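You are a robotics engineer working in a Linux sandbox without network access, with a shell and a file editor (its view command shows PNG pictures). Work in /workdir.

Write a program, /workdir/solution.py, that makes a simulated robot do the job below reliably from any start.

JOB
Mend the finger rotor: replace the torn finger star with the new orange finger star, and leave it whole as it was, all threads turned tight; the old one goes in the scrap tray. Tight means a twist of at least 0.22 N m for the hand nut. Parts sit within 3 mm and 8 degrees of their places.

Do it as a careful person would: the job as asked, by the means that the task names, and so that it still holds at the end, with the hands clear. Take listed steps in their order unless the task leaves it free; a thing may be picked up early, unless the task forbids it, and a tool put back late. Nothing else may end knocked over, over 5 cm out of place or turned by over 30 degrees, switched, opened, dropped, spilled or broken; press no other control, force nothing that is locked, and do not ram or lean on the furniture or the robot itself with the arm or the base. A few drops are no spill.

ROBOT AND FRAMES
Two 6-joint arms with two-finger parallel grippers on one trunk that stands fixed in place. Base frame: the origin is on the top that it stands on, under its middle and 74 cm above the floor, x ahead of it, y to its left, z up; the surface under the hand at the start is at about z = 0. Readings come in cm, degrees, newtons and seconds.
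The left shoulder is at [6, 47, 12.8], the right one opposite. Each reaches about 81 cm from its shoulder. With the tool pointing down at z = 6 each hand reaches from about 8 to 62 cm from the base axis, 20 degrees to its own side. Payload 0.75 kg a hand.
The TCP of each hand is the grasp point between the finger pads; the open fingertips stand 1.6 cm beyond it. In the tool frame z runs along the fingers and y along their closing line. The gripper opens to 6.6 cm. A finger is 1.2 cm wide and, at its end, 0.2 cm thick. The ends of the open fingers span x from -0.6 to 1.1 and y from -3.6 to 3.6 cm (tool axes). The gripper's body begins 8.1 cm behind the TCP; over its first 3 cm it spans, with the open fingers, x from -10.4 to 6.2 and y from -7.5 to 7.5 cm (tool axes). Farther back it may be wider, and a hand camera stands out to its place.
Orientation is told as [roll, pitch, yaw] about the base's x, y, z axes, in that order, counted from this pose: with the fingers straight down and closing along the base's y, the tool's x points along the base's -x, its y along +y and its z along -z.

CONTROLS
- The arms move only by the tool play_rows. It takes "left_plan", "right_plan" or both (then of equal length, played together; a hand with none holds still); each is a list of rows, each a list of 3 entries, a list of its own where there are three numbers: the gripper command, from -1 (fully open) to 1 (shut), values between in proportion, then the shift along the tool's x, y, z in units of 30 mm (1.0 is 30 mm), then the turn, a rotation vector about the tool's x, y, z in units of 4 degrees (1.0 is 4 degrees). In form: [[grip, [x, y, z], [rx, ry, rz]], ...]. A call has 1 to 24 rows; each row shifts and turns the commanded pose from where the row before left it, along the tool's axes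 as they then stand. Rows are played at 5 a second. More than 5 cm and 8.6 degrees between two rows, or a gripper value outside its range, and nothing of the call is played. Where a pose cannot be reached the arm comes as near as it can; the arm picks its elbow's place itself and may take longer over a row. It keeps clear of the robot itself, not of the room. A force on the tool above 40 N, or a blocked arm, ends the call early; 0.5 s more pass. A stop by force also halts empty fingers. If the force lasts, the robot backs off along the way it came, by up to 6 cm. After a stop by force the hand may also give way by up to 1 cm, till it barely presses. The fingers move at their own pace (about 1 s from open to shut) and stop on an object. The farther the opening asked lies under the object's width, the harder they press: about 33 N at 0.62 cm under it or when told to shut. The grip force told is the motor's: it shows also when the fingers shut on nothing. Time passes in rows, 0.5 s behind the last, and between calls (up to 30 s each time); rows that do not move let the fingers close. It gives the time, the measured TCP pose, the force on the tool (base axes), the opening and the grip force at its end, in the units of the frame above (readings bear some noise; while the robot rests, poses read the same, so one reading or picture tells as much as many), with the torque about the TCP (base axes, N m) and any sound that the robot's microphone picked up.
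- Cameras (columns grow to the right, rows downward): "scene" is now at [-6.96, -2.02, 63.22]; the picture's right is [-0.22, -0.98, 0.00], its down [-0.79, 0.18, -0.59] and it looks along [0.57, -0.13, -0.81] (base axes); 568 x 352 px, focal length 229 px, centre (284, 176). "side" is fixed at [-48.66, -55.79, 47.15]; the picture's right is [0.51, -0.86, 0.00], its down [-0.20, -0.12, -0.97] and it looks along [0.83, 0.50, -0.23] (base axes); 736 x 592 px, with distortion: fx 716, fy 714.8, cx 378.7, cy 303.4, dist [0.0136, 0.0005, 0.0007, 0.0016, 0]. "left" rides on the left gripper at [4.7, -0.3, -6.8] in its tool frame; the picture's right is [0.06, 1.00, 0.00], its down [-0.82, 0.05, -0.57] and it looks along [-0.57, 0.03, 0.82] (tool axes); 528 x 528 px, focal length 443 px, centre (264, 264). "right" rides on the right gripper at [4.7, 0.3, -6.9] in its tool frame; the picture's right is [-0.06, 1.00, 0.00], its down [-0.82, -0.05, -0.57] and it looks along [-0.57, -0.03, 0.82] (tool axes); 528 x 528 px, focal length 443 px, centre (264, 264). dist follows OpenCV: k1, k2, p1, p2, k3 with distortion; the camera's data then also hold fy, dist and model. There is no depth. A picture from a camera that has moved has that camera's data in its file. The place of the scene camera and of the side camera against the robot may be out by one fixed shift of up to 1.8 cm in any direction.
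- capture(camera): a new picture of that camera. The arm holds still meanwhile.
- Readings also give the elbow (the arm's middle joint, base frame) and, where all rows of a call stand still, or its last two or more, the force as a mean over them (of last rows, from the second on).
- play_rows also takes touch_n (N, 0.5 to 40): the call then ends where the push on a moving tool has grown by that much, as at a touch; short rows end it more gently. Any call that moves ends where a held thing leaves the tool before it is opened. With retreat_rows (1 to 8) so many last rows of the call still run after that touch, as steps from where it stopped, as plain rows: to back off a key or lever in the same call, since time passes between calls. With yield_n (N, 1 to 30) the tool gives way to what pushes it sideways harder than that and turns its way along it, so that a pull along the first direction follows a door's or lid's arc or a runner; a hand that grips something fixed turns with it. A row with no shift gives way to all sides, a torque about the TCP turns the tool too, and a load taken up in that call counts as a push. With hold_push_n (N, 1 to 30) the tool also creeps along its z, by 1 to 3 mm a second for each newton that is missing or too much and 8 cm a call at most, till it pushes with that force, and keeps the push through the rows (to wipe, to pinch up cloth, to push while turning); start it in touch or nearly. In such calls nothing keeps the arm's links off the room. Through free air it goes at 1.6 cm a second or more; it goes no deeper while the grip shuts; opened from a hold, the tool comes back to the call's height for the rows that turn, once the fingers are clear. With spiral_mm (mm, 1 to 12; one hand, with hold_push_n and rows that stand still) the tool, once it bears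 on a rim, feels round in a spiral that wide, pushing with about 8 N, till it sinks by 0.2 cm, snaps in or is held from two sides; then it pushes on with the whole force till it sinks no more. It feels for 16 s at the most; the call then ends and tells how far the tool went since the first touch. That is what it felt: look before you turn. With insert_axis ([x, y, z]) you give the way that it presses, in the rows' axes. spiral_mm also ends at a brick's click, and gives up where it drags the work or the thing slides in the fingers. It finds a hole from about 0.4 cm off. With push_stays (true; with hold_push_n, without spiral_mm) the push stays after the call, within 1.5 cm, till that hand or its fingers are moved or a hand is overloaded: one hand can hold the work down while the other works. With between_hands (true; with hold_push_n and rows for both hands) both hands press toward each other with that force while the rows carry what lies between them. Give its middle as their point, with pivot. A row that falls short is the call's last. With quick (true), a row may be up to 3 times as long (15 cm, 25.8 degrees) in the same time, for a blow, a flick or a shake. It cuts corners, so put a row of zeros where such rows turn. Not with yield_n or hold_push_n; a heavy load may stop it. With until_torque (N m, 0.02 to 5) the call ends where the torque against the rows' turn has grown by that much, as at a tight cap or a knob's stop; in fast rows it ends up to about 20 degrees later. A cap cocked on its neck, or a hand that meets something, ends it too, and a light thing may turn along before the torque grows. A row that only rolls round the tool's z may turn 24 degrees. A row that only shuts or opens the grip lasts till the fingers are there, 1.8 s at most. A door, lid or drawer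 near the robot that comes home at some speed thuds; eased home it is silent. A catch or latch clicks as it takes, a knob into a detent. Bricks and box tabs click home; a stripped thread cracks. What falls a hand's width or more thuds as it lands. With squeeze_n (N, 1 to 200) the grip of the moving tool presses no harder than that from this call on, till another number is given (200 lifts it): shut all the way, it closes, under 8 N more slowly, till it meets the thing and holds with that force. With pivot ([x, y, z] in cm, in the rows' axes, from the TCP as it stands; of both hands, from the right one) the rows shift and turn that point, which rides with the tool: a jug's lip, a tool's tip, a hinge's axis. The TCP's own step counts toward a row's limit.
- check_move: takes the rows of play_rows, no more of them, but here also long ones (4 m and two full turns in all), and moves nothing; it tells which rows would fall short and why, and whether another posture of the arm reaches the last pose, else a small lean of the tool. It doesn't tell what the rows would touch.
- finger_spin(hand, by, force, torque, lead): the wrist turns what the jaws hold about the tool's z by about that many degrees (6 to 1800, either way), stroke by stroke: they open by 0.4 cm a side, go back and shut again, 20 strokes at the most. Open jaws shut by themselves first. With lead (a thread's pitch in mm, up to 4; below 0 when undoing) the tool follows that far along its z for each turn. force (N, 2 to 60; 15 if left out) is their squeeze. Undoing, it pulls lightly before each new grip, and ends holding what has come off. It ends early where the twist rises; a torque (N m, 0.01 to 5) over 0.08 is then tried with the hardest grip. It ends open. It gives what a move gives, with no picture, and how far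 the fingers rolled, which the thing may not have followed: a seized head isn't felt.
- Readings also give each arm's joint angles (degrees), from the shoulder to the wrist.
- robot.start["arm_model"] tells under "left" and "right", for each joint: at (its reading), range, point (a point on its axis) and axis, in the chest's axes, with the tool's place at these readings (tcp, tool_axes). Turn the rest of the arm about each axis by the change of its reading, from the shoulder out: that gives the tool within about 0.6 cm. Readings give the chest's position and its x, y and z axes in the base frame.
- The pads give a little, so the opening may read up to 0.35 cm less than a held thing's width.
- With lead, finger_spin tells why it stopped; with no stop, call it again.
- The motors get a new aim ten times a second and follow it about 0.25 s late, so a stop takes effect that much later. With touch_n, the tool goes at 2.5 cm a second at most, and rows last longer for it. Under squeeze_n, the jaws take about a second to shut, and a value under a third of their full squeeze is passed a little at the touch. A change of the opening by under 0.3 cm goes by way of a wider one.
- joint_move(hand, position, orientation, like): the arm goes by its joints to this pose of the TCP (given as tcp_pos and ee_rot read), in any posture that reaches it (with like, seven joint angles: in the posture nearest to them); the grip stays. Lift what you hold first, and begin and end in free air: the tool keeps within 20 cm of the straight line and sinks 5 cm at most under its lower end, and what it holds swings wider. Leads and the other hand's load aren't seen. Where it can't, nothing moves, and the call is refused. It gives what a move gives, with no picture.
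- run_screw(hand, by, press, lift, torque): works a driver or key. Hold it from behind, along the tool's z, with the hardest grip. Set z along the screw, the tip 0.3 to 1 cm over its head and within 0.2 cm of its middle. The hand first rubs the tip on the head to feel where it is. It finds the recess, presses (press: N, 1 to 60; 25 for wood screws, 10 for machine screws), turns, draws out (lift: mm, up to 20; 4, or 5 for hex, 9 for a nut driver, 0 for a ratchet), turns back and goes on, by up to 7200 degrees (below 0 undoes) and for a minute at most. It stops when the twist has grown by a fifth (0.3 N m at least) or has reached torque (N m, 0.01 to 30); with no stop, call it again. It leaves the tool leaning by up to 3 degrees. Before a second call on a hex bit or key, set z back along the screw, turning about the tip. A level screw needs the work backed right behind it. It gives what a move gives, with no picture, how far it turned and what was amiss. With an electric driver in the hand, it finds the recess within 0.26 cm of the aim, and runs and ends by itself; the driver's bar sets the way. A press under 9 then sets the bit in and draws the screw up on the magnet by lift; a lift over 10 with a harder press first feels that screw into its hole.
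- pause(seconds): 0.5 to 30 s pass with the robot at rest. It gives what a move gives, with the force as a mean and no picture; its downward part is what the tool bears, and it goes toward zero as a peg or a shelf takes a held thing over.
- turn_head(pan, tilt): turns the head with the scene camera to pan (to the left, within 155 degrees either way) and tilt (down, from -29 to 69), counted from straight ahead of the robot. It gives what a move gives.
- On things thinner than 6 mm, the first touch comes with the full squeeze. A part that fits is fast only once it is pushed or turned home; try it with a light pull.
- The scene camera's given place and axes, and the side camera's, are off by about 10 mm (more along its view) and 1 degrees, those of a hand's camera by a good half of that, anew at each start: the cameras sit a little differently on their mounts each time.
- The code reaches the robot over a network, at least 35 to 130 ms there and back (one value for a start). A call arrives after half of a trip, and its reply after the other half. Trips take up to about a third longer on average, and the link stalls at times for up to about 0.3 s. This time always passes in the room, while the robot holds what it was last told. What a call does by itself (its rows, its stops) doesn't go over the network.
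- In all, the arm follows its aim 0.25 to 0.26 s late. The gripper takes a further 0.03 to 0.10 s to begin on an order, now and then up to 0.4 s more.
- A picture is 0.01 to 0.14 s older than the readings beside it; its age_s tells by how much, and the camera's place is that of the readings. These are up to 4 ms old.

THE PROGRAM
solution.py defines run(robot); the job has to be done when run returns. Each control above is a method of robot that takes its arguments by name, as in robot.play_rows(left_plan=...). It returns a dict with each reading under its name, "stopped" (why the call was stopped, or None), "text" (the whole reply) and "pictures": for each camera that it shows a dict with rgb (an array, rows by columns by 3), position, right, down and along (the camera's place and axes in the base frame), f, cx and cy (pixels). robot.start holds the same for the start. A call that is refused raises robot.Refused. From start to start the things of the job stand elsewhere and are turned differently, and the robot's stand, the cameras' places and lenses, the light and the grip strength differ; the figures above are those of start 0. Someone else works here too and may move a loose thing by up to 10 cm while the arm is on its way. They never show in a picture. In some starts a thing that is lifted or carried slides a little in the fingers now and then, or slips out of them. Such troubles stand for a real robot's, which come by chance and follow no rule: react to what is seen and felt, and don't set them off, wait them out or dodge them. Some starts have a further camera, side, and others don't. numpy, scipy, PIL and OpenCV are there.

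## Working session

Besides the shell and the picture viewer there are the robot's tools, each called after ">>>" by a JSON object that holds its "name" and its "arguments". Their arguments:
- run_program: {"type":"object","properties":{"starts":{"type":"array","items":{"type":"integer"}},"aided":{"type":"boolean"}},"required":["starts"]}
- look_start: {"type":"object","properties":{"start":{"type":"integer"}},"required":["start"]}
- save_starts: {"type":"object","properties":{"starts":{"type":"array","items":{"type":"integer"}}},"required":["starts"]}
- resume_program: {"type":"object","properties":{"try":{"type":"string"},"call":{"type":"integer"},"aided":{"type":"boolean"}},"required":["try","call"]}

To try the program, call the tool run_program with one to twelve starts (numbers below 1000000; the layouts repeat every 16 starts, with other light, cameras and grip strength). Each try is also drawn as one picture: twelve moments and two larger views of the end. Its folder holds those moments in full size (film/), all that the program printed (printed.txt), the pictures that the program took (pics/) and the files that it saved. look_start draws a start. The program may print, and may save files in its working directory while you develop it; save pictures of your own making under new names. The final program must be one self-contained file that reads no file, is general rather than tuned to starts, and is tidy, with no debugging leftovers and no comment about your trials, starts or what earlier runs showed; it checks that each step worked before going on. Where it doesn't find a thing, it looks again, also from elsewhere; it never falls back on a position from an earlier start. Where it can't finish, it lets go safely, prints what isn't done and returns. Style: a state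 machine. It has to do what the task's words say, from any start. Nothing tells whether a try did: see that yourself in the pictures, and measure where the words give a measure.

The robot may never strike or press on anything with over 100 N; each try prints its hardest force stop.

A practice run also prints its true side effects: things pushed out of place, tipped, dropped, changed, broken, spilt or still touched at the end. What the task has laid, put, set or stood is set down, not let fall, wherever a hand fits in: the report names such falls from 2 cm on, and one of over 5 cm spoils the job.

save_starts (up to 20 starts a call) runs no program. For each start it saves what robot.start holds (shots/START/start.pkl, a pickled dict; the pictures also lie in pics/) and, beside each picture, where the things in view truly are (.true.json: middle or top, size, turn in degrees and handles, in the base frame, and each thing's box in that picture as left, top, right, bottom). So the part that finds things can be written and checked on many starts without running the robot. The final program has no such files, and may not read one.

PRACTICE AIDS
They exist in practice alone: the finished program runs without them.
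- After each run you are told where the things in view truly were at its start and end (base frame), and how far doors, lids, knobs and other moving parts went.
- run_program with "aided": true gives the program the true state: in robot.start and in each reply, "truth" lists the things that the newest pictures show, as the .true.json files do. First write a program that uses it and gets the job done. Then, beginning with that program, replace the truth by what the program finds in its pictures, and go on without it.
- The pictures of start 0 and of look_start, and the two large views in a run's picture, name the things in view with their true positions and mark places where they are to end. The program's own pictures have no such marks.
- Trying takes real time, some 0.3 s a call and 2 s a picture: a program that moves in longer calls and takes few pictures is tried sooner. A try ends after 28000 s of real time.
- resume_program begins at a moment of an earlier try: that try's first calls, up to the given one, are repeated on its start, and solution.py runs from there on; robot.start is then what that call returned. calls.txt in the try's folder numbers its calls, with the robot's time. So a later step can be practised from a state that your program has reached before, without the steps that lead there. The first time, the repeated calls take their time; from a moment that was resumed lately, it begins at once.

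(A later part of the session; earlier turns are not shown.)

```bash
cd /workdir && sed -n 330,640p src/p6_job.py
```

```text
        start = arm.q[5]
        stopped = arm.roll(angle, step, **options)
        if stopped and "torque" not in stopped:
            raise Trouble(f"turning the {NUT} was {stopped}")
        self.top_height = np.clip(self.top_height + (arm.q[5] - start) / (2 * np.pi) * PITCH, SEATS[NUT], THREAD_TOP)
        return bool(stopped)

    def regrip_nut(self, arm, way):
        """Open, turn the hand back by whole lobes of the nut and grip again, to go on turning that way."""
        nut = upright((*self.bench.rotor[:2, 3], self.top_height), yaw_of(self.let_go(arm)))
        arm.roll(-way * (abs(arm.roll_room(-way)) // (60 * DEG)) * 60 * DEG)
        arm.take_as_free()
        grip = tool_down(nut[:3, 3] + (KINDS[NUT].pinch + Jaw.TIP) * UP, yaw_of(arm.tool))
        arm.settle(grip, ROUGH, Jaw.TIP, tries=5)
        self.close_on(arm, NUT, nut)

    def wind_up(self, arm):
        """Turn on against the nut's seat in small steps. Gives the greatest torque read."""
        if abs(arm.roll_room(-1)) < 30 * DEG:
            self.regrip_nut(arm, -1)
        most = 0.0
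        for _ in range(14):
            arm.roll(-1.5 * DEG)
            arm.play(arm.still(3))
            most = max(most, arm.torque[2])
            if most >= TIGHTENING or not arm.holds:
                break
        return most

    # ---- states

    def survey(self):
        """Find the rotor in a picture of the whole table."""
        bench = self.bench
        if bench.rotor is not None:
            self.stand_aside()
        T, _ = self.spot("rotor", find_rotor)
        bench.rotor = upright((*T[:2, 3], 0), yaw_of(T))
        return self.calibrate

    def calibrate(self):
        """Learn the arms' and cameras' errors from views of the jaws and of the rotor."""
        bench = self.bench
        calibration = Calibration(self.arms, bench.rotor)
        for arm in (self.right, self.left):
            tour, views_seen, jaws_seen = TOURS[arm.side], 0, False
            for distance, height, aside in tour + SPARE_VIEWS:
                view = view_of(arm, bench.rotor, distance, height, aside)
                if views_seen == len(tour) or (height < 22 and not views_seen) or not bench.can_go(arm, view):
                    continue
                bench.travel(self.use(arm), view)
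                picture = arm.look()
                jaws_seen = jaws_seen or calibration.add_jaws(arm, picture)
                views_seen += calibration.add_rotor(arm, picture, is_first=not views_seen)
                bench.rotor = calibration.rotor
            if views_seen < 3 or not jaws_seen:
                raise Trouble(f"the {arm.side} hand does not see its jaws and the rotor well")
        dbg('cal', p6(bench.rotor), [(a.zero_error / DEG).round(1).tolist() for a in self.arms], 'misfit %.1f' % np.abs(calibration.misfit(calibration.x)).max())  #D
        return self.map_table

    def map_table(self):
        """Bring the scene camera in line with the hands, and find the tray and the new star."""
        bench = self.bench
        self.stand_aside()
        T, picture = self.spot("rotor", find_rotor)
        found = fit(picture, rotor_model(TORN), upright(T[:3, 3], yaw_of(bench.rotor)),
                    spread(1.5, 1.5, 1, 1), (3, 2, 2), height=8)
        self.scene_error = bench.rotor @ inv(found.pose) @ self.scene_error
        places = [T for T in likely_places(self.look_over(), "new star") if apart(T, bench.rotor) > 10]
        bench.loose["new star"] = None
        if places:
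            bench.note_part("new star", places[0])
        dbg('map', [p6(T) for T in places], tr('new star'))  #D
        return self.choose

    def choose(self):
        """Decide which part is next."""
        bench, stack = self.bench, self.bench.stack
        for name, T in bench.loose.items():
            if T is None:
                self.part = name
                return self.search
        if "torn star" in stack or (stack and stack[-1] != NUT and self.top_height > SEATS[stack[-1]] + 0.25):
            self.part = stack[-1]
            return self.unscrew if self.part == NUT else self.take_off
        if not bench.in_tray("torn star"):
            self.part, T = "torn star", bench.loose["torn star"]
            if stack or bench.is_at_rotor(T) or np.isfinite(bench.best_grip(self.right, self.part, T)[0]):
                return self.pick_up
        if stack != MENDED:
            self.part = MENDED[len(stack)]
            return self.pick_up
        return self.finish if self.tight else self.tighten

    def unscrew(self):
        """Turn the nut stroke by stroke till a light pull takes it off."""
        arm = self.grip_on_shaft(way=1)
        self.tight = False
        for _ in range(14):
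            arm.bear(-0.5)
            self.turn_nut(arm, arm.roll_room(1))
            if self.top_height > THREAD_TOP - 0.35 and arm.bear(-3) > 0.25:
                self.lift_off_shaft(arm)
                return self.deliver
            self.regrip_nut(arm, 1)
        raise Trouble(f"the {NUT} does not come off")

    def take_off(self):
        """Draw the top part off the shaft."""
        if self.part == "torn star":
            self.look_over()
        self.lift_off_shaft(self.grip_on_shaft())
        return self.deliver

    def pick_up(self):
        """Choose a hand and a grip for the part. If another one hems it in, that is moved first."""
        bench, name = self.bench, self.part
        T = bench.loose[name]
        wanted, bonus = self.right if name == "torn star" else self.left, 20 if name in self.handed_over else 2
        if name in MENDED and is_star(name) and stance_of(T) != UPRIGHT:
            bench.lose(name, T)
            raise Trouble(f"the {name} lies upside down, and is too big to be tipped over")
        for grips in ways_to_grip(name, T):
            rating, grip, arm = max(((*bench.best_grip(arm, name, T, grips=grips), arm) for arm in self.arms),
                                    key=lambda option: option[0] + bonus * (option[2] is wanted))
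            dbg('grip', arm.side, grips.__name__, 'rated %.1f' % rating, grip is not None and 'lean %.0f' % (np.linalg.norm(lean_of(grip)) / DEG))  #D
            if np.isfinite(rating):
                return self.deliver if self.fetch(self.use(arm), grip, grips) else self.choose
        self.part = bench.in_the_way(name)
        return self.pick_up

    def deliver(self):
        """Decide where the part in the hand goes."""
        if self.part == "torn star":
            return self.scrap if self.arm is self.right else self.hand_over
        if self.arm is self.right:
            return self.hand_over
        if self.bench.stack + [self.part] != MENDED[:len(self.bench.stack) + 1] or self.needs_new_grip:
            return self.park
        return self.screw_on if self.part == NUT else self.mount

    def park(self):
        """Stand the part on the table, on this arm's side of the rotor."""
        bench, arm = self.bench, self.arm
        toward = unit((arm.chain.shoulder + (24, 0, 0) - bench.rotor[:3, 3]) * (1, 1, 0))
        _, stand = bench.free_stand(arm, arm, bench.rotor[:3, 3] + 21 * toward)
        if stand is None:
            raise Trouble(f"there is no free place for the {self.part}")
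        self.hover(arm, stand)
        self.set_down(arm, stand)
        return self.choose

    def hand_over(self):
        """Stand the part where the other hand can take it. If the new star is in the way, that one goes first."""
        bench, arm = self.bench, self.arm
        between = (self.left.chain.shoulder + self.right.chain.shoulder) * (0.5, 0.5, 0)
        rating, stand = bench.free_stand(arm, self.other(arm), between)
        if stand is None or (rating < 1.5 and "new star" in bench.loose):
            return self.park
        self.hover(arm, stand)
        self.set_down(arm, stand)
        self.handed_over.add(self.part)
        return self.choose

    def scrap(self):
        """Lay the torn star in the tray."""
        bench, arm = self.bench, self.arm
        rating, stand = bench.best_stand(arm, None, bench.tray[:3, 3] + TRAY_FLOOR * UP)
        if np.isinf(rating):
            raise Trouble("the hand cannot get into the tray")
        self.hover(arm, stand)
        tray = find_tray(next(self.overviews()))
        dbg('tray under the hand', tray is not None and d6(tray, bench.tray))  #D
        if tray is not None and apart(tray, bench.tray) > 2:
            raise Trouble("the tray is no longer under the hand")
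        self.set_down(arm, stand)
        return self.choose

    def mount(self):
        """Slide the part down the shaft to its seat, making sure at each step of the shaft that it goes on."""
        bench, arm, name, seat = self.bench, self.arm, self.part, SEATS[self.part]
        self.offer_to_shaft(arm)
        in_line = shifted(arm.tool, -arm.carried[2, 3] * UP)
        for height in [z for z in (SHAFT_TOP - 0.7, HEX_TOP - 0.2, HEX_TOP - 1) if z > seat + 0.6] + [seat + 0.4]:
            arm.move(shifted(in_line, height * UP), step=0.5)
            dbg('down to', height, d6(arm.carried, bench.rotor))  #D
            if arm.carried[2, 3] > height + 0.5:
                raise Trouble(f"the {name} catches on the shaft")
        arm.touch_down(seat)
        dbg('seated', seat, d6(arm.carried, bench.rotor))  #D
        if arm.carried[2, 3] > seat + 0.4:
            raise Trouble(f"the {name} does not go down to its seat")
        bench.lose(name, self.let_go(arm))
        arm.move(at_height(in_line, CLEAR_OF_SHAFT), step=2)
        T = self.sight_on_shaft(arm, name, [seat])
        if T is None:
            raise Trouble(f"the {name} is not seen on its seat")
        return self.note_on_shaft(T)

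    def note_on_shaft(self, T):
        del self.bench.loose[self.part]
        self.bench.stack.append(self.part)
        self.top_height = T[2, 3]
        return self.choose

    def screw_on(self):
        """Start the nut on its thread, and try it with a light pull."""
        arm = self.arm
        self.offer_to_shaft(arm, way=-1)
        arm.carry_to(THREAD_TOP, step=0.2)
        arm.bear(3)
        dbg('nut at', d6(arm.carried, self.bench.rotor))  #D
        if arm.carried[2, 3] > THREAD_TOP + 0.2:
            raise Trouble(f"the {NUT} catches on the shaft's tip")
        self.top_height = THREAD_TOP
        binds = self.turn_nut(arm, arm.roll_room(-1), 13 * DEG, until_torque=0.2)
        dbg('nut at', d6(arm.carried, self.bench.rotor))  #D
        if arm.bear(-3) > 0.25:
            raise Trouble(f"the {NUT} has not taken its thread")
        self.bench.stack.append(NUT)
        if binds:
            self.let_go(arm)
            return self.unscrew
        return self.tighten

    def tighten(self):
        """Run the nut down to its seat, slowly at the last, and turn it tight."""
        self.part = NUT
        arm = self.left if self.left.load else self.grip_on_shaft(way=-1)
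        for _ in range(16):
            if abs(arm.roll_room(-1)) < 60 * DEG:
                self.regrip_nut(arm, -1)
            arm.bear(0.5)
            step = 24 * DEG if self.top_height > SEATS[NUT] + 0.3 else 4 * DEG
            if self.turn_nut(arm, arm.roll_room(-1), step, until_torque=0.15):
                torque = self.wind_up(arm)
                dbg('wound up to %.2f' % torque, 'counted %.2f' % self.top_height)  #D
                if torque >= ENOUGH_TIGHTENING:
                    break
        else:
            raise Trouble(f"the {NUT} does not get tight")
        self.let_go(arm)
        arm.move(at_height(arm.tool, CLEAR_OF_SHAFT), step=1.5)
        T = self.sight_on_shaft(arm, NUT, [self.top_height])
        if T is None:
            raise Trouble(f"the {NUT} is not seen on the shaft")
        self.tight = T[2, 3] < SEATS[NUT] + 0.3
        return self.choose if self.tight else self.unscrew

    def search(self):
        """Look for a missing part: on the shaft, where the overview hints at it, and all round the rotor."""
        bench, name = self.bench, self.part
        last = bench.last_seen.get(name)
        if last is not None and apart(last, bench.rotor) < 6:
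            T = self.find_on_shaft(name, [SEATS[name], HEX_TOP, THREAD_TOP])
            if T is not None:
                return self.note_on_shaft(T)
        places = likely_places(self.look_over(), name, 8)
        if last is not None:
            places = sorted(places, key=lambda T: apart(T, last))
            places.insert(1, upright((*last[:2, 3], 0), yaw_of(last)))
        places += [bench.rotor @ pose(12 * heading(angle * DEG)) for angle in range(0, 360, 60)]
        dbg('search', [p6(T)[:2] for T in places])  #D
        for T in places:
            if bench.is_vacant(T, name) and self.look_toward(T) and self.sight_on_table(self.arm, name, T) is not None:
                return self.choose
        raise Trouble(f"the {name} is not to be found")

    def recover(self):
        """Draw the hand back, and see what it still holds and how things stand."""
        bench, arm = self.bench, self.arm
        if bench.tray is None:
            return self.survey
        name = arm.load
        if name in bench.stack:
            self.let_go(arm)
        elif name and not arm.holds:
            bench.lose(name, self.let_go(arm))
        if apart(arm.tool, bench.rotor) < 3:
            arm.move(at_height(arm.tool, CLEAR_OF_SHAFT), step=1.0)
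        else:
            arm.move(at_height(arm.tool, min(max(arm.tool[2, 3], 9), arm.chain.ceiling(arm.tool))), step=1.0)
            self.look_over()
        if not arm.load:
            return self.choose
        self.check_load(arm)
        self.needs_new_grip |= name in self.troubled  # at every second trouble with it
        self.troubled ^= {name}
        return self.deliver

    def finish(self):
        """Stand clear, and see that the tray still has the torn star."""
        self.look_over()
        if not self.bench.in_tray("torn star"):
            return self.choose
        print("The rotor is mended, its nut is tight and the torn star lies in the scrap tray.")
        return None


def run(robot):
    Job(robot).run()
```

```bash
cd /workdir && grep -v '   \. ' runs/026_start1/notes.txt | cut -c1-220 | tail -90
```

```text
[0] STATE survey None None
[2] STATE calibrate None None
[4] jaws q 1.00
[4] view q 0.92 724 [-2.17  1.    1.09  1.76 -2.74  0.95]
[6] view q 0.96 275 [-0.64 -0.06  0.25  0.48 -2.99  0.39]
[8] view q 0.92 679 [-0.32 -0.12 -0.45  0.69 -0.15 -0.14]
[10] view q 0.89 693 [ 0.31 -0.55 -0.37  0.07 -0.7  -0.05]
[14] jaws q 1.00
[14] view q 0.89 750 [ 1.11 -2.56  0.12 -2.94  0.5   2.46]
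[16] view q 0.86 264 [ 0.   -0.2   0.01 -0.13  0.13 -0.02]
[18] view q 0.81 589 [-0.05  0.09 -0.03 -0.11  0.04 -0.12]
[21] view q 0.91 650 [-0.04 -0.03 -0.05 -0.25  0.11 -0.01]
[23] view q 0.91 666 [ 0.02 -0.01  0.   -0.01 -0.05  0.  ]
[23] cal [22.73  5.07  0.    0.    0.   -0.12] [[0.5, 0.1, 0.1, -1.3, 2.0, -2.4], [-0.8, -0.2, 0.2, 2.1, 2.1, 0.1]] misfit 1.5
[23] STATE map_table None left
[28] look over [ 28.52 -35.15  -0.01   0.01   0.     0.4 ] [ 45.6 -27.    0.    0.    0.   12. ] 85
[28] map [array([21.8, -9.2,  0. ,  0. ,  0. , 28. ]), array([24., -7.,  0.,  0.,  0., 56.]), array([ 23.8, -11.6,   0. ,   0. ,   0. ,   0. ])] [([22.6, -9.3, 1.2], 58.0, 0)]
[28] STATE choose None left
[28] STATE unscrew hand nut left
[32] on shaft hand nut q 0.68 64 [-0.02  0.02 18.42 -0.03 -0.68 -0.13]
[32] rotor q 0.91 468 [-0.05  0.01  0.01 -0.11 -0.11 -0.05]
[86] in hand hand nut ['0.65'] 58 [  0.03   0.06   0.    -0.07  -1.56 -12.65] sits [-0.09 -0.02  2.52] 1.6 [([23.4, 5.2, 22.0], 108.0, 0)]
[86] STATE deliver hand nut left
[91] TROUBLE TEST DROP of the hand nut at [27. 23. 16.]
[91] STATE recover hand nut left
[96] look over [ 28.53 -35.15  -0.01   0.01   0.     0.36] [ 45.6 -27.    0.    0.    0.   12. ] 42
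[96] STATE choose hand nut left
[96] STATE search hand nut left
[98] look over [ 28.52 -35.15  -0.01   0.01   0.     0.42] [ 45.6 -27.    0.    0.    0.   12. ] 41
[98] search [array([22.2, 14.8]), array([28.37, 22.38]), array([0.2, 0. ]), array([ 8.4, 55.8]), array([-3.6, 47.6]), array([ 12.6, -42.6]), array([ -4.2, -47.2]), array([  8., -56.]), array([ 12.8, -60. ]), array([34.73
[100] on table hand nut ['0:0.31/31', '0:0.31/31'] [([23.3, 14.7, 2.0], 125.0, 90)]
[102] on table hand nut [] [([23.3, 14.7, 2.0], 125.0, 90)]
[105] on table hand nut ['0:0.33/36', '0:0.34/37', '179:0.31/38', '90:0.42/51'] [([23.3, 14.7, 2.0], 125.0, 90)]
[105] TROUBLE the right hand has no free way to [ 30. -47.  28.]
[105] STATE recover hand nut right
[105] TROUBLE the right arm cannot reach [ -0.6 -56.9  25.2]
[105] STATE recover hand nut right
[105] TROUBLE the right arm cannot reach [ -0.6 -56.9  25.2]
[105] STATE recover hand nut right
[105] TROUBLE the right arm cannot reach [ -0.6 -56.9  25.2]
[105] STATE recover hand nut right
[105] TROUBLE the right arm cannot reach [ -0.6 -56.9  25.2]
[105] STATE recover hand nut right
[105] TROUBLE the right arm cannot reach [ -0.6 -56.9  25.2]
[105] STATE recover hand nut right
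[105] TROUBLE the right arm cannot reach [ -0.6 -56.9  25.2]
[105] STATE recover hand nut right
[105] TROUBLE the right arm cannot reach [ -0.6 -56.9  25.2]
[105] STATE recover hand nut right
[105] TROUBLE the right arm cannot reach [ -0.6 -56.9  25.2]
[105] STATE recover hand nut right
[105] TROUBLE the right arm cannot reach [ -0.6 -56.9  25.2]
[105] STATE recover hand nut right
[105] TROUBLE the right arm cannot reach [ -0.6 -56.9  25.2]
[105] STATE recover hand nut right
[105] TROUBLE the right arm cannot reach [ -0.6 -56.9  25.2]
[105] STATE recover hand nut right
[105] TROUBLE the right arm cannot reach [ -0.6 -56.9  25.2]
[105] STATE recover hand nut right
[105] TROUBLE the right arm cannot reach [ -0.6 -56.9  25.2]
[105] STATE stand_aside hand nut right
[105] TROUBLE the right hand has no free way to [ 30. -47.  28.]
[105] real 281 s, cpu 23 s
```

```bash
cd /workdir && grep -v '   \. ' runs/026_start4/notes.txt | cut -c1-220 | sed -n 1,140p
```

```text
[0] STATE survey None None
[2] STATE calibrate None None
[4] jaws q 1.00
[4] view q 0.91 762 [ 0.66  0.79 -0.76 -1.25 -1.3  -3.26]
[6] view q 0.93 271 [ 0.45  0.31 -0.11 -0.61  0.06 -0.49]
[8] view q 0.90 671 [ 0.21 -0.11 -0.02 -0.25 -0.07  0.16]
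[10] view q 0.90 716 [-0.03  0.07  0.05  0.15 -0.17  0.04]
[14] jaws q 1.00
[14] view q 0.89 763 [-1.74 -1.36 -0.12 -0.59  0.42 -2.84]
[16] view q 0.86 272 [ 0.05 -0.02  0.08 -0.08  0.16 -0.18]
[18] view q 0.82 589 [ 0.29  0.26 -0.02 -0.09 -0.14 -0.13]
[21] view q 0.90 627 [ 0.13  0.08 -0.07  0.12 -0.13 -0.02]
[23] view q 0.92 661 [ 0.01  0.01  0.    0.1  -0.07  0.03]
[23] cal [23.49  5.3   0.    0.    0.    0.43] [[-0.3, -0.5, 0.4, -0.8, 0.7, 2.6], [-0.2, -0.2, -0.1, 1.6, -0.8, -3.2]] misfit 1.7
[23] STATE map_table None left
[28] look over [ 30.05 -34.97  -0.01   0.01   0.    -0.79] [ 46.  -18.8   0.    0.    0.  -12. ] 84
[28] map [array([ 15.8, -12. ,   0. ,   0. ,   0. ,  12. ]), array([ 18.6, -13.2,   0. ,   0. ,   0. ,  40. ]), array([ 18.4, -10.2,   0. ,   0. ,   0. ,  40. ])] [([15.7, -12.2, 1.2], 160.0, 0)]
[28] STATE choose None left
[28] STATE unscrew hand nut left
[32] on shaft hand nut q 0.60 56 [ 0.01  0.01 18.4   0.09 -0.97 -0.09]
[32] rotor q 0.85 365 [-0.02  0.   -0.   -0.03 -0.16 -0.04]
[88] in hand hand nut ['0.68'] 63 [-0.04  0.01 -0.01 -0.15  0.79 -5.76] sits [-0.04  0.03  2.36] 0.9 [([23.5, 5.1, 22.3], 59.0, 1)]
[88] STATE deliver hand nut left
[93] TROUBLE TEST DROP of the hand nut at [16. 20. 10.]
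[93] STATE recover hand nut left
[98] look over [ 30.05 -34.97  -0.01   0.01   0.    -0.76] [ 46.  -18.8   0.    0.    0.  -12. ] 47
[98] STATE choose hand nut left
[98] STATE search hand nut left
[100] look over [ 29.95 -34.96  -0.01   0.01   0.    -0.47] [ 46.  -18.8   0.    0.    0.  -12. ] 46
[100] search [array([14., 25.]), array([14.65, 18.07]), array([-3.6, 47.4]), array([11.8, 54.8]), array([ 7.8, 56. ]), array([ 4.2, 56.4]), array([ 52.2, -15.2]), array([ -3. , -47.4]), array([  8.4, -56.4]), array([35.4
[102] on table hand nut ['0:0.49/49', '0:0.47/47', '179:0.91/121', '89:0.34/35', '0:0.47/47', '179:0.91/121', '89:0.35/36'] [([14.7, 25.5, 1.2], -16.0, 180)]
[102]    at [14.57 25.75  1.12] tilt 180 q 0.91
[102] STATE choose hand nut left
[102] STATE take_off pressure ring left
[105] on shaft pressure ring q 0.97 85 [ 0.01 -0.02 17.41  0.01 -0.06  0.04]
[105] rotor q 0.94 396 [ 0.01 -0.02  0.01  0.07 -0.02 -0.  ]
[110] in hand pressure ring ['1.00'] 81 [-0.06 -0.07  0.01  0.37 -0.2  -0.02] sits [-0.33 -0.04  1.97] 0.8 [([23.4, 5.1, 21.7], -89.0, 0)]
[110] STATE deliver pressure ring left
[113] TROUBLE TEST DROP of the pressure ring at [28. 29. 11.]
[113] STATE recover pressure ring left
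[118] look over [ 29.99 -34.97  -0.01   0.01   0.    -0.71] [ 46.  -18.8   0.    0.    0.  -12. ] 37
[118] STATE choose pressure ring left
[118] STATE search pressure ring left
[120] look over [ 30.04 -34.97  -0.01   0.01   0.    -0.78] [ 46.  -18.8   0.    0.    0.  -12. ] 36
[120] search [array([15.2, 30.6]), array([27.4 , 30.16]), array([18., -6.]), array([66., -2.]), array([ 53.4, -15.6]), array([ 57.2, -21.2]), array([ 62.8, -17.8]), array([ 65. , -44.6]), array([ 44.8, -54.2]), array([35
[122] on table pressure ring ['0:0.57/56', '0:0.56/55', '0:0.52/52', '0:0.56/55', '90:0.35/35', '0:0.56/55', '89:0.35/35', '0:0.54/54', '89:0.32/32'] [([15.0, 29.6, 1.3], 122.0, 159)]
[122]    at [15.22 29.8   0.52] tilt 0 q 0.57
[122] STATE choose pressure ring left
[122] STATE take_off green star left
[125] on shaft green star q 0.96 181 [ 0.04  0.02 14.99 -0.02 -0.05 -0.06]
[125] rotor q 0.96 390 [ 0.05  0.02 -0.01 -0.    0.01 -0.03]
[130] in hand green star ['0.83'] 107 [ 0.03  0.08  0.03 -0.05  0.03 -0.06] sits [ 0.05 -0.03  3.  ] 1.0 [([23.6, 5.0, 22.5], -90.0, 0)]
[130] STATE deliver green star left
[130] STATE park green star left
[133] in hand green star ['0.88'] 114 [ 0.    0.   -0.    0.01 -0.01  0.01] sits [ 0.05 -0.03  3.  ] 1.0 [([27.1, 25.8, 5.2], -76.0, 0)]
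[134] lowered [0.21 0.09 0.59 0.36 0.27 0.52]
[137] touched [0.08 0.2  0.11 0.88 0.7  0.51]
[140] on table green star ['0:0.96/181', '0:0.97/182'] [([27.2, 25.8, 1.2], -75.0, 0)]
[140]    at [27.08 26.16  1.29] tilt 0 q 0.97
[140] STATE choose green star left
[140] STATE take_off spacer left
[143] on shaft spacer q 0.98 63 [ 0.02  0.01 13.41 -0.18  0.17  0.02]
[143] rotor q 0.93 413 [ 0.02  0.01  0.01  0.06  0.   -0.03]
[149] in hand spacer ['0.98'] 64 [ 0.1   0.05  0.05  0.41 -0.35 -0.08] sits [-0.22  0.03  1.99] 1.0 [([23.7, 5.1, 22.1], -90.0, 1)]
[149] STATE deliver spacer left
[153] TROUBLE TEST DROP of the spacer at [37. 16. 11.]
[153] STATE recover spacer left
[159] look over [ 29.95 -34.95  -0.01   0.01   0.    -0.47] [ 46.  -18.8   0.    0.    0.  -12. ] 32
[159] STATE choose spacer left
[159] STATE search spacer left
[161] look over [ 30.02 -34.96  -0.01   0.01   0.    -0.68] [ 46.  -18.8   0.    0.    0.  -12. ] 30
[161] search [array([37.2,  3.4]), array([37.63, 14.97]), array([54.6, -4.8]), array([15. , 30.2]), array([ 52.8, -15.4]), array([ 58.6, -12.2]), array([ 57. , -20.8]), array([ 64.8, -44.4]), array([ 44.2, -53.6]), array
[164] on table spacer ['0:0.99/79', '0:0.99/79', '0:0.99/79', '89:0.35/28', '0:0.99/79', '89:0.35/28'] [([37.1, 3.1, 0.8], 38.0, 0)]
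[164]    at [37.12  3.55  0.78] tilt 0 q 0.99
[164] STATE choose spacer right
[164] STATE take_off torn star right
[168] look over [ 30.   -34.96  -0.01   0.01   0.    -0.8 ] [ 46. -19.   0.   0.   0. -12.] 34
[171] on shaft torn star q 0.95 150 [ 0.02 -0.01 11.02  0.15 -0.01 -0.05]
[171] rotor q 0.95 355 [ 0.02 -0.02  0.01  0.04 -0.02 -0.05]
[176] in hand torn star ['0.88'] 104 [ 0.03 -0.    0.01  0.09 -0.35  0.08] sits [-0.09  0.    2.94] 0.8 [([23.4, 5.1, 22.3], -90.0, 0)]
[176] STATE deliver torn star left
[176] STATE hand_over torn star left
[176] STATE park torn star left
[178] in hand torn star ['0.88'] 103 [-0.    0.   -0.    0.06  0.1  -0.  ] sits [-0.09  0.    2.95] 0.7 [([43.0, 21.3, 5.0], -61.0, 0)]
[179] lowered [ 0.16 -0.05  0.69 -0.2   0.01 -0.25]
[182] touched [ 0.12  0.1   0.22 -0.25  0.89 -0.55]
[185] on table torn star ['0:0.98/178', '0:0.98/178'] [([43.2, 21.6, 1.2], -61.0, 0)]
[185]    at [43.11 22.1   1.38] tilt 0 q 0.98
[185] STATE choose torn star left
[185] STATE pick_up new star left
[185] grip right body_grips rated 3.0 lean 0
[189] on table new star ['0:0.99/218', '0:0.99/218'] [([15.7, -12.2, 1.2], 160.0, 0)]
[189]    at [ 15.84 -11.97   1.26] tilt 0 q 0.99
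[191] on table new star ['0:0.97/205', '0:0.97/204'] [([15.7, -12.2, 1.2], 160.0, 0)]
[191]    at [ 15.87 -11.96   1.25] tilt 0 q 0.97
[195] in hand new star ['0.90'] 140 [-0.04  0.08 -0.02  0.44  0.27  0.  ] sits [-0.07  0.01  2.82] 0.3 [([15.7, -12.3, 5.6], 161.0, 0)]
[195] STATE deliver new star right
[195] STATE hand_over new star right
[197] in hand new star ['0.90'] 138 [-0.   -0.    0.01 -0.1   0.14 -0.04] sits [-0.06  0.01  2.81] 0.2 [([11.8, -10.4, 5.2], 135.0, 1)]
[198] lowered [-0.   -0.01  0.42  0.1   0.27 -0.15]
[200] touched [-0.03 -0.09  0.02 -0.39  0.36 -0.25]
[203] on table new star ['0:0.98/219', '0:0.99/220'] [([11.8, -10.3, 1.2], 135.0, 0)]
[203]    at [ 11.92 -10.08   1.24] tilt 0 q 0.99
[203] STATE choose new star right
[203] STATE pick_up new star right
[203] grip left body_grips rated 2.7 lean 0
[208] on table new star ['0:0.98/201', '0:0.98/201'] [([11.8, -10.3, 1.2], 135.0, 0)]
[208]    at [ 12.1  -10.11   1.18] tilt 0 q 0.98
[210] on table new star ['0:0.90/182', '0:0.90/181'] [([11.8, -10.3, 1.2], 135.0, 0)]
[210]    at [ 12.1  -10.07   1.18] tilt 0 q 0.90
[214] in hand new star ['0.86'] 119 [ 0.02 -0.07 -0.01 -0.34  0.01  0.18] sits [0.02 0.01 2.81] 0.4 [([11.7, -9.9, 4.5], 134.0, 1)]
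[214] STATE deliver new star left
[214] STATE mount new star left
[218] in hand new star ['0.84'] 118 [-0.   -0.   -0.    0.09  0.02  0.  ] sits [0.01 0.01 2.81] 0.4 [([23.6, 5.1, 22.5], 150.0, 0)]
[218] rotor q 0.91 137 [ 0.01 -0.02  0.   -0.02 -0.09 -0.02]
[223] offered [-0.03  0.02 20.47 -0.26  0.42 60.18]
[224] down to 19.1 [ 0.07 -0.04 18.83 -0.17  0.23 59.82]
[225] down to 17.7 [-0.08 -0.13 17.76 -0.18  0.22 60.29]
[226] down to 16.9 [-0.08  0.01 16.75 -0.51  0.41 59.95]
[227] down to 11.4 [ 0.04  0.03 11.39 -0.46  0.32 60.31]
[229] seated 11.0 [ 0.08  0.05 11.03 -0.04  0.19 60.31]
[232] on shaft new star q 0.96 180 [ 0.03  0.02 11.03  0.22 -0.35 -0.04]
[232] rotor q 0.58 208 [ 0.02 -0.02 -0.01 -0.01 -0.07 -0.08]
[232] STATE choose new star left
[232] STATE pick_up torn star left
[232] grip left body_grips rated 2.8 lean 0
[235] on table torn star ['0:0.99/153', '0:0.99/152'] [([43.2, 21.6, 1.2], -61.0, 0)]
[235]    at [43.08 22.09  1.39] tilt 0 q 0.99
[237] on table torn star ['0:0.97/147', '0:0.97/147'] [([43.2, 21.6, 1.2], -61.0, 0)]
[237]    at [43.08 22.09  1.39] tilt 0 q 0.97
[241] in hand torn star ['0.88'] 105 [ 0.11  0.02 -0.   -0.16 -0.21 -0.38] sits [-0.08  0.01  2.82] 0.4 [([43.1, 21.4, 5.0], -61.0, 1)]
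[241] STATE deliver torn star left
[241] STATE hand_over torn star left
[244] in hand torn star ['0.86'] 102 [-0.   -0.   -0.   -0.05 -0.03  0.01] sits [-0.08  0.01  2.82] 0.4 [([11.8, -10.2, 5.3], -105.0, 0)]
[245] lowered [ 0.04  0.09  0.51  0.04 -0.11  0.06]
[247] touched [ 0.03  0.19  0.09  0.68 -0.07 -0.04]
[250] on table torn star ['0:0.97/151', '0:0.96/149'] [([11.7, -10.0, 1.2], -105.0, 0)]
[250]    at [12.01 -9.81  1.18] tilt 0 q 0.97
[250] STATE choose torn star left
[250] STATE pick_up torn star left
```

```bash
cd /workdir && grep -v '   \. ' runs/026_start4/notes.txt | cut -c1-200 | sed -n 165,260p; ls runs/026_start4 | head; ls dev
```

```text
[288] in hand spacer ['0.98'] 60 [ 0.01  0.   -0.   -0.01  0.08  0.  ] sits [-0.14 -0.01  1.83] 26.5 [([38.3, 37.6, 4.8], 7.0, 1)]
[289] lowered [ 0.09 -0.13  0.64 -0.34  0.27 -0.32]
[292] touched [-0.12 -0.17  0.14 -0.51  0.98 -0.41]
[295] on table spacer ['1:1.00/72', '0:1.00/72'] [([38.2, 37.4, 0.8], 6.0, 0)]
[295]    at [37.92 37.79  0.88] tilt 0 q 1.00
[295] STATE choose spacer left
[295] STATE pick_up spacer left
[295] grip left body_grips rated 2.9 lean 0
[298] on table spacer ['0:1.00/80', '0:1.00/80'] [([38.2, 37.4, 0.8], 6.0, 0)]
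[298]    at [37.89 37.81  0.85] tilt 0 q 1.00
[300] on table spacer ['0:1.00/80', '0:1.00/80'] [([38.2, 37.4, 0.8], 6.0, 0)]
[300]    at [37.9  37.83  0.88] tilt 0 q 1.00
[304] in hand spacer ['1.00'] 71 [ 0.    0.02 -0.01 -0.09 -0.19 -0.07] sits [-0.03 -0.01  2.03] 0.6 [([38.1, 37.4, 5.0], 7.0, 0)]
[304] STATE deliver spacer left
[304] STATE mount spacer left
[307] in hand spacer ['0.86'] 62 [ 0.    0.   -0.01  0.14 -0.06 -0.09] sits [-0.03 -0.01  2.04] 0.5 [([23.5, 5.0, 22.1], -53.0, 0)]
[307] rotor q 0.94 275 [ 0.02  0.02  0.02 -0.13 -0.07 -0.08]
[308] offered [ -0.03  -0.    20.37  -0.17  -0.2  -60.42]
[309] down to 19.1 [  0.02   0.08  19.06  -0.32  -0.2  -60.14]
[310] down to 17.7 [ -0.03   0.01  17.79  -0.41  -0.13 -60.87]
[311] down to 16.9 [  0.04   0.01  16.78  -0.09  -0.22 -60.39]
[312] down to 13.8 [ -0.01  -0.    13.76  -0.24  -0.24 -60.78]
[314] seated 13.4 [  0.    -0.05  13.4   -0.13  -0.06 -60.78]
[317] on shaft spacer q 0.97 61 [-0.02 -0.02 13.39  0.16  0.22  0.17]
[317] rotor q 0.88 351 [ 0.04  0.06 -0.01 -0.1  -0.03 -0.06]
[317] STATE choose spacer left
[317] STATE pick_up green star left
[317] grip left body_grips rated 3.0 lean 0
[320] on table green star ['0:0.96/175', '0:0.96/176'] [([27.2, 25.8, 1.2], -75.0, 0)]
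[320]    at [27.06 26.14  1.3 ] tilt 0 q 0.96
[322] on table green star ['0:0.95/175', '0:0.95/174'] [([27.2, 25.8, 1.2], -75.0, 0)]
[322]    at [27.07 26.15  1.28] tilt 0 q 0.95
[328] in hand green star ['0.85'] 109 [-0.02 -0.08 -0.01  0.   -0.08  0.08] sits [-0.02  0.01  2.86] 1.0 [([27.2, 26.0, 5.3], -76.0, 1)]
[328] STATE deliver green star left
[328] STATE mount green star left
[332] in hand green star ['0.82'] 105 [-0.   -0.   -0.01  0.02  0.01 -0.02] sits [-0.02  0.01  2.87] 1.0 [([23.5, 4.9, 22.2], -91.0, 0)]
[332] rotor q 0.84 195 [-0.05 -0.02 -0.   -0.02 -0.21 -0.07]
[333] offered [-0.01  0.01 20.17  0.25  0.05  0.26]
[334] down to 19.1 [ 0.    0.02 19.01  0.15 -0.22  0.26]
[335] down to 17.7 [ 0.04 -0.07 17.66  0.15 -0.21 -0.08]
[336] down to 16.9 [ 0.03  0.03 16.83  0.24 -0.17  0.19]
[337] down to 15.4 [-0.01 -0.02 15.48  0.05  0.18  0.56]
[340] seated 15.0 [ 0.03 -0.03 15.02  0.53  0.33  0.56]
[343] on shaft green star q 0.94 183 [-0.01 -0.04 15.    0.08 -0.04  0.59]
[343] rotor q 0.56 252 [ 0.02  0.03 -0.02 -0.07 -0.03 -0.02]
[343] STATE choose green star left
[343] STATE pick_up pressure ring left
[343] grip left body_grips rated 1.9 lean 0
[346] on table pressure ring [] [([15.0, 29.6, 1.3], 122.0, 159)]
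[346] STATE choose pressure ring left
[346] STATE search pressure ring left
[350] look over [ 29.96 -34.96  -0.01   0.01   0.    -0.38] [ 46.  -18.8   0.    0.    0.  -12. ] 34
[350] search [array([15.2, 30.6]), array([15.22, 29.79]), array([ 53.4, -15.6]), array([66., -2.]), array([ 57.2, -21.2]), array([ 62.8, -17.8]), array([ 57.8, -41.2]), array([ 44.8, -54.2]), array([ 
[352] on table pressure ring ['0:0.58/57', '0:0.57/56', '0:0.69/49', '0:0.57/56', '90:0.38/38', '0:0.57/56', '90:0.38/38', '0:0.66/46', '89:0.64/38'] [([15.0, 29.6, 1.3], 122.0, 159)]
[352]    at [15.17 29.75  0.51] tilt 0 q 0.58
[352] STATE choose pressure ring left
[352] STATE pick_up pressure ring left
[352] grip left body_grips rated 1.6 lean 0
[356] on table pressure ring [] [([15.0, 29.6, 1.3], 122.0, 159)]
[356] STATE choose pressure ring left
[356] STATE search pressure ring left
[360] look over [ 29.96 -34.96  -0.01   0.01   0.    -0.3 ] [ 46.  -18.8   0.    0.    0.  -12. ] 34
[360] search [array([15.2, 30.6]), array([15.17, 29.75]), array([51.2, -0.4]), array([ 53.4, -15.6]), array([66., -2.]), array([ 62.8, -17.8]), array([ 57.8, -41.2]), array([ 44.6, -54.2]), array([ 65
[362] on table pressure ring ['0:0.56/55', '0:0.57/56', '0:0.60/60', '0:0.57/56', '90:0.39/39', '0:0.57/56', '89:0.39/39', '0:0.54/54', '89:0.38/38'] [([15.0, 29.6, 1.3], 122.0, 159)]
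[362]    at [15.21 29.77  0.51] tilt 0 q 0.57
[362] STATE choose pressure ring left
[362] STATE pick_up pressure ring left
[362] grip left body_grips rated 1.6 lean 0
[366] on table pressure ring [] [([15.0, 29.6, 1.3], 122.0, 159)]
[366] STATE choose pressure ring left
[366] STATE search pressure ring left
[370] look over [ 29.95 -34.95  -0.01   0.01   0.    -0.31] [ 46.  -18.8   0.    0.    0.  -12. ] 35
[370] search [array([15.2, 30.6]), array([15.21, 29.77]), array([51.2, -0.4]), array([ 53.4, -15.6]), array([66., -2.]), array([ 62.8, -17.8]), array([ 57.8, -41.2]), array([ 44.8, -54.2]), array([ 65
[372] on table pressure ring ['0:0.54/53', '0:0.54/53', '0:0.55/55', '0:0.54/53', '90:0.38/38', '0:0.54/53', '89:0.38/38', '0:0.58/58', '90:0.38/38'] [([15.0, 29.6, 1.3], 122.0, 159)]
[372]    at [15.22 29.82  0.51] tilt 0 q 0.54
[372] STATE choose pressure ring left
[372] STATE pick_up pressure ring left
[372] grip left body_grips rated 1.5 lean 0
[376] on table pressure ring [] [([15.0, 29.6, 1.3], 122.0, 159)]
[376] STATE choose pressure ring left
[376] STATE search pressure ring left
[380] look over [ 30.02 -34.97  -0.01   0.01   0.    -0.65] [ 46.  -18.8   0.    0.    0.  -12. ] 35
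[380] search [array([15.2, 30.6]), array([15.22, 29.82]), array([ 53.4, -15.6]), array([66., -2.]), array([ 62.8, -17.8]), array([ 61.8, -33.6]), array([ 57.8, -41.2]), array([ 44.8, -54.2]), array([ 
[382] on table pressure ring ['0:0.54/53', '0:0.55/54', '0:0.57/57', '0:0.55/54', '89:0.37/37', '0:0.55/54', '89:0.37/37', '0:0.57/57', '90:0.42/42'] [([15.0, 29.6, 1.3], 122.0, 159)]
[382]    at [15.19 29.82  0.51] tilt 0 q 0.55
[382] STATE choose pressure ring left
[382] STATE pick_up pressure ring left
[382] grip left body_grips rated 1.5 lean 0
[386] on table pressure ring [] [([15.0, 29.6, 1.3], 122.0, 159)]
[386] STATE choose pressure ring left
[386] STATE search pressure ring left
[390] look over [ 30.02 -34.96  -0.01   0.01   0.    -0.62] [ 46.  -18.8   0.    0.    0.  -12. ] 34
[390] search [array([15.2, 30.6]), array([15.19, 29.82]), array([ 53.4, -15.6]), array([66., -2.]), array([ 57.2, -21.2]), array([ 62.8, -17.8]), array([ 57.8, -41.2]), array([ 44.8, -54.2]), array([ 
[392] on table pressure ring ['0:0.52/51', '0:0.54/53', '0:0.61/61', '0:0.54/53', '89:0.35/35', '0:0.54/53', '89:0.35/35', '0:0.61/61', '89:0.49/49'] [([15.0, 29.6, 1.3], 122.0, 159)]
[392]    at [15.16 29.8   0.51] tilt 0 q 0.54
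[392] STATE choose pressure ring left
calls.txt
film
film.png
log.pkl
notes.txt
pics
printed.txt
solution.py
base.py
build.sh
bundle.py
common.py
d1.pkl
d2.pkl
e1.py
e2.py
e3.py
e4.py
e5.py
e6.py
final.sh
final_v6.py
hack.py
harness.py
hover.pkl
kin.py
lib.py
lint.py
mont.py
moved.py
replay.py
src_v1
src_v2
src_v3
src_v4
src_v5
src_v6
src_v7a
src_v7b
t1.py
t10.py
t11.py
t12.py
t13.py
t14.py
t15.py
t16.py
t17.py
t18.py
t19.py
t2.py
t20.py
t21.py
t22.py
t23.py
t24.py
t25.py
t26.py
t27.py
t28.py
t29.py
t3.py
t30.py
t31.py
t32.py
t33.py
t34.py
t35.py
t36.py
t37.py
t38.py
t4.py
t5.py
t6.py
t7.py
t8.py
t9.py
v34.png
v36.png
v37.png
v38.png
v38a.png
vis0.py
```

```bash
cd /workdir && cat src/p3b_find.py; sed -n 60,111p src/p1_geom.py; grep -n "stance_of\|def resting\|def middle_of\|def tilted" -A8 src/p2_shapes.py | head -80
```

```text
# ------------------------------------------------------------------ finders
# They redraw a picture as seen from above and slide a pattern over it.

CELL = 0.2
PLAN_X, PLAN_Y = np.arange(-12, 68, CELL), np.arange(-64, 64, CELL)


def plan_view(picture, image, z):
    """The image laid on the height z; its rows run along x and its columns along y."""
    points = grid(PLAN_X, PLAN_Y, [z])
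    pixels = picture.project(points)
    seen = picture.within(pixels) & ((points - picture.eye) @ picture.camera[:3, 2] > 1)
    shape = len(PLAN_X), len(PLAN_Y)
    view = cv2.remap(image, pixels.astype(np.float32).reshape(*shape, 2), None, cv2.INTER_LINEAR,
                     borderMode=cv2.BORDER_REPLICATE)
    return view, seen.reshape(shape)


def pattern_plane(radius):
    """The cells round a pattern's middle, as complex numbers."""
    steps = np.arange(-round(radius / CELL), round(radius / CELL) + 1) * CELL
    return steps[:, None] + 1j * steps


def slide(view, pattern):
    return cv2.filter2D(view.astype(np.float32), -1, pattern.astype(np.float32), borderType=cv2.BORDER_CONSTANT)


def balanced(inside, outside):
    return inside / inside.sum() - outside / outside.sum()


def peaks(scores, yaws, count):
    """The best places in score maps that stand for the yaws, as (score, pose)."""
    best, which, found = np.max(scores, 0), np.argmax(scores, 0), []
    for _ in range(count):
        i, j = np.unravel_index(best.argmax(), best.shape)
        found.append((best[i, j], upright((PLAN_X[i], PLAN_Y[j], 0), yaws[which[i, j]])))
        cv2.circle(best, (int(j), int(i)), int(3 / CELL), -9, -1)
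    return found


def matches(view, radius, yaws, pattern, count=1):
    """The best places for a pattern, which tells its inside and its outside among the cells round it."""
    plane = pattern_plane(radius)
    return peaks([slide(view, balanced(*pattern(plane * np.exp(-1j * yaw)))) for yaw in yaws], yaws, count)


def star_places(picture, kind, count):
    def pattern(cells):
        r = np.abs(cells)
        aside = r * np.abs(np.sin(wrap(np.angle(cells / complex(*kind.shapes[1].way[:2])), 60 * DEG)))
        return (aside < 0.45) & (r < 7.4), (aside > 1) & (r > 3.5) & (r < 9)

    view, seen = plan_view(picture, picture.mask(kind.tint, 0.6), Rod.HEIGHT)
    return matches(view * seen, 9, np.arange(0, 60, 4) * DEG, pattern, count)


def disc_places(picture, kind, count):
    body = kind.shapes[0]
    grey = cv2.GaussianBlur(picture.rgb.mean(2), (0, 0), 0.6)
    view, seen = plan_view(picture, grey, body.high)
    along_x, along_y = np.gradient(cv2.GaussianBlur(view, (0, 0), 0.7))
    slope = (along_x + 1j * along_y) * seen
    field = slope ** 2 / (np.abs(slope) ** 2 + 0.012 ** 2)
    plane = pattern_plane(3.4)
    r, outer, bore = np.abs(plane), *(np.linalg.norm(rim, axis=1).mean() for rim in (body.corners, body.bore))
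    rims = np.exp(-((r - outer) / CELL) ** 2) + (kind.tint == PALE) * np.exp(-((r - bore) / CELL) ** 2)
    pattern = rims / rims.sum() * np.exp(2j * np.angle(plane))
    score = slide(field.real, pattern.real) + slide(field.imag, pattern.imag)
    face = (r > bore + 0.2) & (r < outer - 0.2)
    score *= slide(plan_view(picture, picture.mask(kind.tint, 0.6), body.high)[0] * seen, face / face.sum())
    return peaks([score], [0.0], count)


def likely_places(picture, name, count=4):
    """Where a part may lie on the table, best first."""
    found = (star_places if is_star(name) else disc_places)(picture, KINDS[name], count)
    return [T for score, T in found if score > 0.25]


def find_tray(picture):
    """The scrap tray's pose, or None."""
    def pattern(cells):
        out = np.maximum(np.abs(cells.real), np.abs(cells.imag)) - TRAY_SIDE / 2
        return (out < 0) & (out > -2.5), (out > 0) & (out < 2.5)

    view, seen = plan_view(picture, picture.mask(RED, 0.6), TRAY_RIM / 2)
    (score, T), = matches((view - 0.5) * seen, 18, np.arange(-45, 45, 5) * DEG, pattern)
    return fit(picture, [(TRAY, pose())], T, spread(1.5, 0.05, 0.1, 6), (14, 8, 5, 3)).pose if score > 0.4 else None


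def find_leaflet(picture):
    """The pose of the middle of the leaflet's lower edge, with x to its back; or None."""
    def pattern(cells):
        band, beyond = np.abs(cells.real) < 4, np.abs(cells.imag) - LEAFLET_WIDTH / 2
        return band & (cells.real > 0) & (beyond < 0), band & (beyond < 5) & ((cells.real < 0) | (beyond > 1.5))

    view, seen = plan_view(picture, cv2.morphologyEx(picture.rgb.mean(2), cv2.MORPH_CLOSE, np.ones((5, 5))), 0)
    table = np.median(view[seen & (PLAN_X[:, None] > 0)])
    paper = (view / table - 1).clip(0, 0.25) / 0.25
    (score, T), = matches(paper * seen * (PLAN_X[:, None] > 20), 27, span(45, 3) * DEG, pattern)
    return T if score > 0.35 else None


def find_rotor(picture):
    """The whole rotor's pose in a picture of the table, or None."""
    view, seen = plan_view(picture, picture.mask(BLUE, 0.6), 1.2)
    green = plan_view(picture, picture.mask(GREEN, 0.6), 7.6)[0] * seen
    r = np.abs(pattern_plane(14))
    score = slide(view * seen, balanced(r < 7, (r > 10) & (r < 14))) * slide(green, (r < 8) / (r < 8).sum())
    (_, T), = peaks([score], [0.0], 1)
    model = rotor_model(TORN)
    _, T = sweep(picture, model, T, grid(span(5, 0.5), span(5, 0.5), [0]), np.arange(-90, 90, 5) * DEG, 1.5)
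    _, T = sweep(picture, model, T, grid(span(1, 0.25), span(1, 0.25), span(3, 1)), span(4, 2) * DEG, 1)
    found = best_fit(fit(picture, model, T @ upright((0, 0, 0), yaw * DEG), spread(1, 1.5, 1.5, 3), (3, 2, 2), height=8)
                     for yaw in (0, -60, 60))
    return found.pose if found.quality > 0.4 else None


def blots(picture, balls):
    """A mask of the balls (x, y, z, radius) in the picture."""
    mask = np.zeros(picture.tint.shape, np.uint8)
    depths = (balls[:, :3] - picture.eye) @ picture.camera[:3, 2]
    for pixel, depth, radius in zip(picture.project(balls[:, :3]), depths, balls[:, 3]):
        if depth > radius:
            stretch = np.hypot(1, np.linalg.norm(pixel - picture.centre) / picture.f)
            cv2.circle(mask, tuple(int(c) for c in pixel), int(radius / depth * picture.f * min(stretch, 1.5)), 1, -1)
    return mask
    return unit(axis) * np.arccos(min(abs(T[2, 2]), 1))


def yaw_of(T):
    level = turn(-lean_of(T)) @ T[:3, 1]
    return np.arctan2(-level[0], level[1])


def tilt_of(T):
    return np.arccos(np.clip(T[2, 2], -1, 1))


def tilted(T, tilt):
    """The axes of a pose, turned the shortest way till z makes this angle with the vertical."""
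    return turn((tilt - tilt_of(T)) * unit(np.cross(UP, T[:3, 2]))) @ T[:3, :3]


def shifted(T, d):
    return pose(d) @ T


def at_height(T, z):
    return shifted(T, (0, 0, z - T[2, 3]))


def twist(x, pivot=np.zeros(3)):
    """The motion that shifts the pivot by x[:3] and turns about it by x[3:]."""
    R = turn(x[3:])
    return pose(pivot + x[:3] - R @ pivot, R)


def difference(A, B):
    """Shift and rotation vector that take pose B to pose A."""
    return np.r_[A[:3, 3] - B[:3, 3], Rotation.from_matrix(A[:3, :3] @ B[:3, :3].T).as_rotvec()]


def spread(flat, height, tilt_deg, yaw_deg):
    """Standard deviations for the six freedoms of a pose."""
    return np.array([flat, flat, height, tilt_deg * DEG, tilt_deg * DEG, yaw_deg * DEG])


def wrap(angle, period=2 * np.pi):
    return (angle + period / 2) % period - period / 2


def heading(angle):
    return np.array([np.cos(angle), np.sin(angle), 0.0])


def apart(A, B):
    """Distance between two poses, seen from above."""
    return np.linalg.norm(A[:2, 3] - B[:2, 3])
198:def stance_of(T):
199-    """How a part lies, in quarter turns from upright."""
200-    return round(tilt_of(T) / (90 * DEG))
201-
202-
203-def is_star(name):
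204-    return name.endswith("star")
205-
206-
207:def middle_of(name, T):
208-    return apply(T, KINDS[name].height / 2 * UP)
209-
210-
211:def resting(name, p, R):
212-    """The pose of a part with the axes R that rests with its middle over the point p."""
213-    kind = KINDS[name]
214:    height = kind.radius if stance_of(R) == ON_EDGE else kind.height / 2
215-    return pose(p + height * UP, R) @ pose(-kind.height / 2 * UP)
216-
217-
218-# The parts that come off the rotor, from below, and the height of each one's underside.
219-MENDED = ["new star", "spacer", "green star", "pressure ring", "hand nut"]
220-TORN = ["torn star"] + MENDED[1:]
221-SEATS = {"torn star": 11.0, "new star": 11.0, "spacer": 13.4, "green star": 15.0,
222-         "pressure ring": 17.4, "hand nut": 18.4}
```

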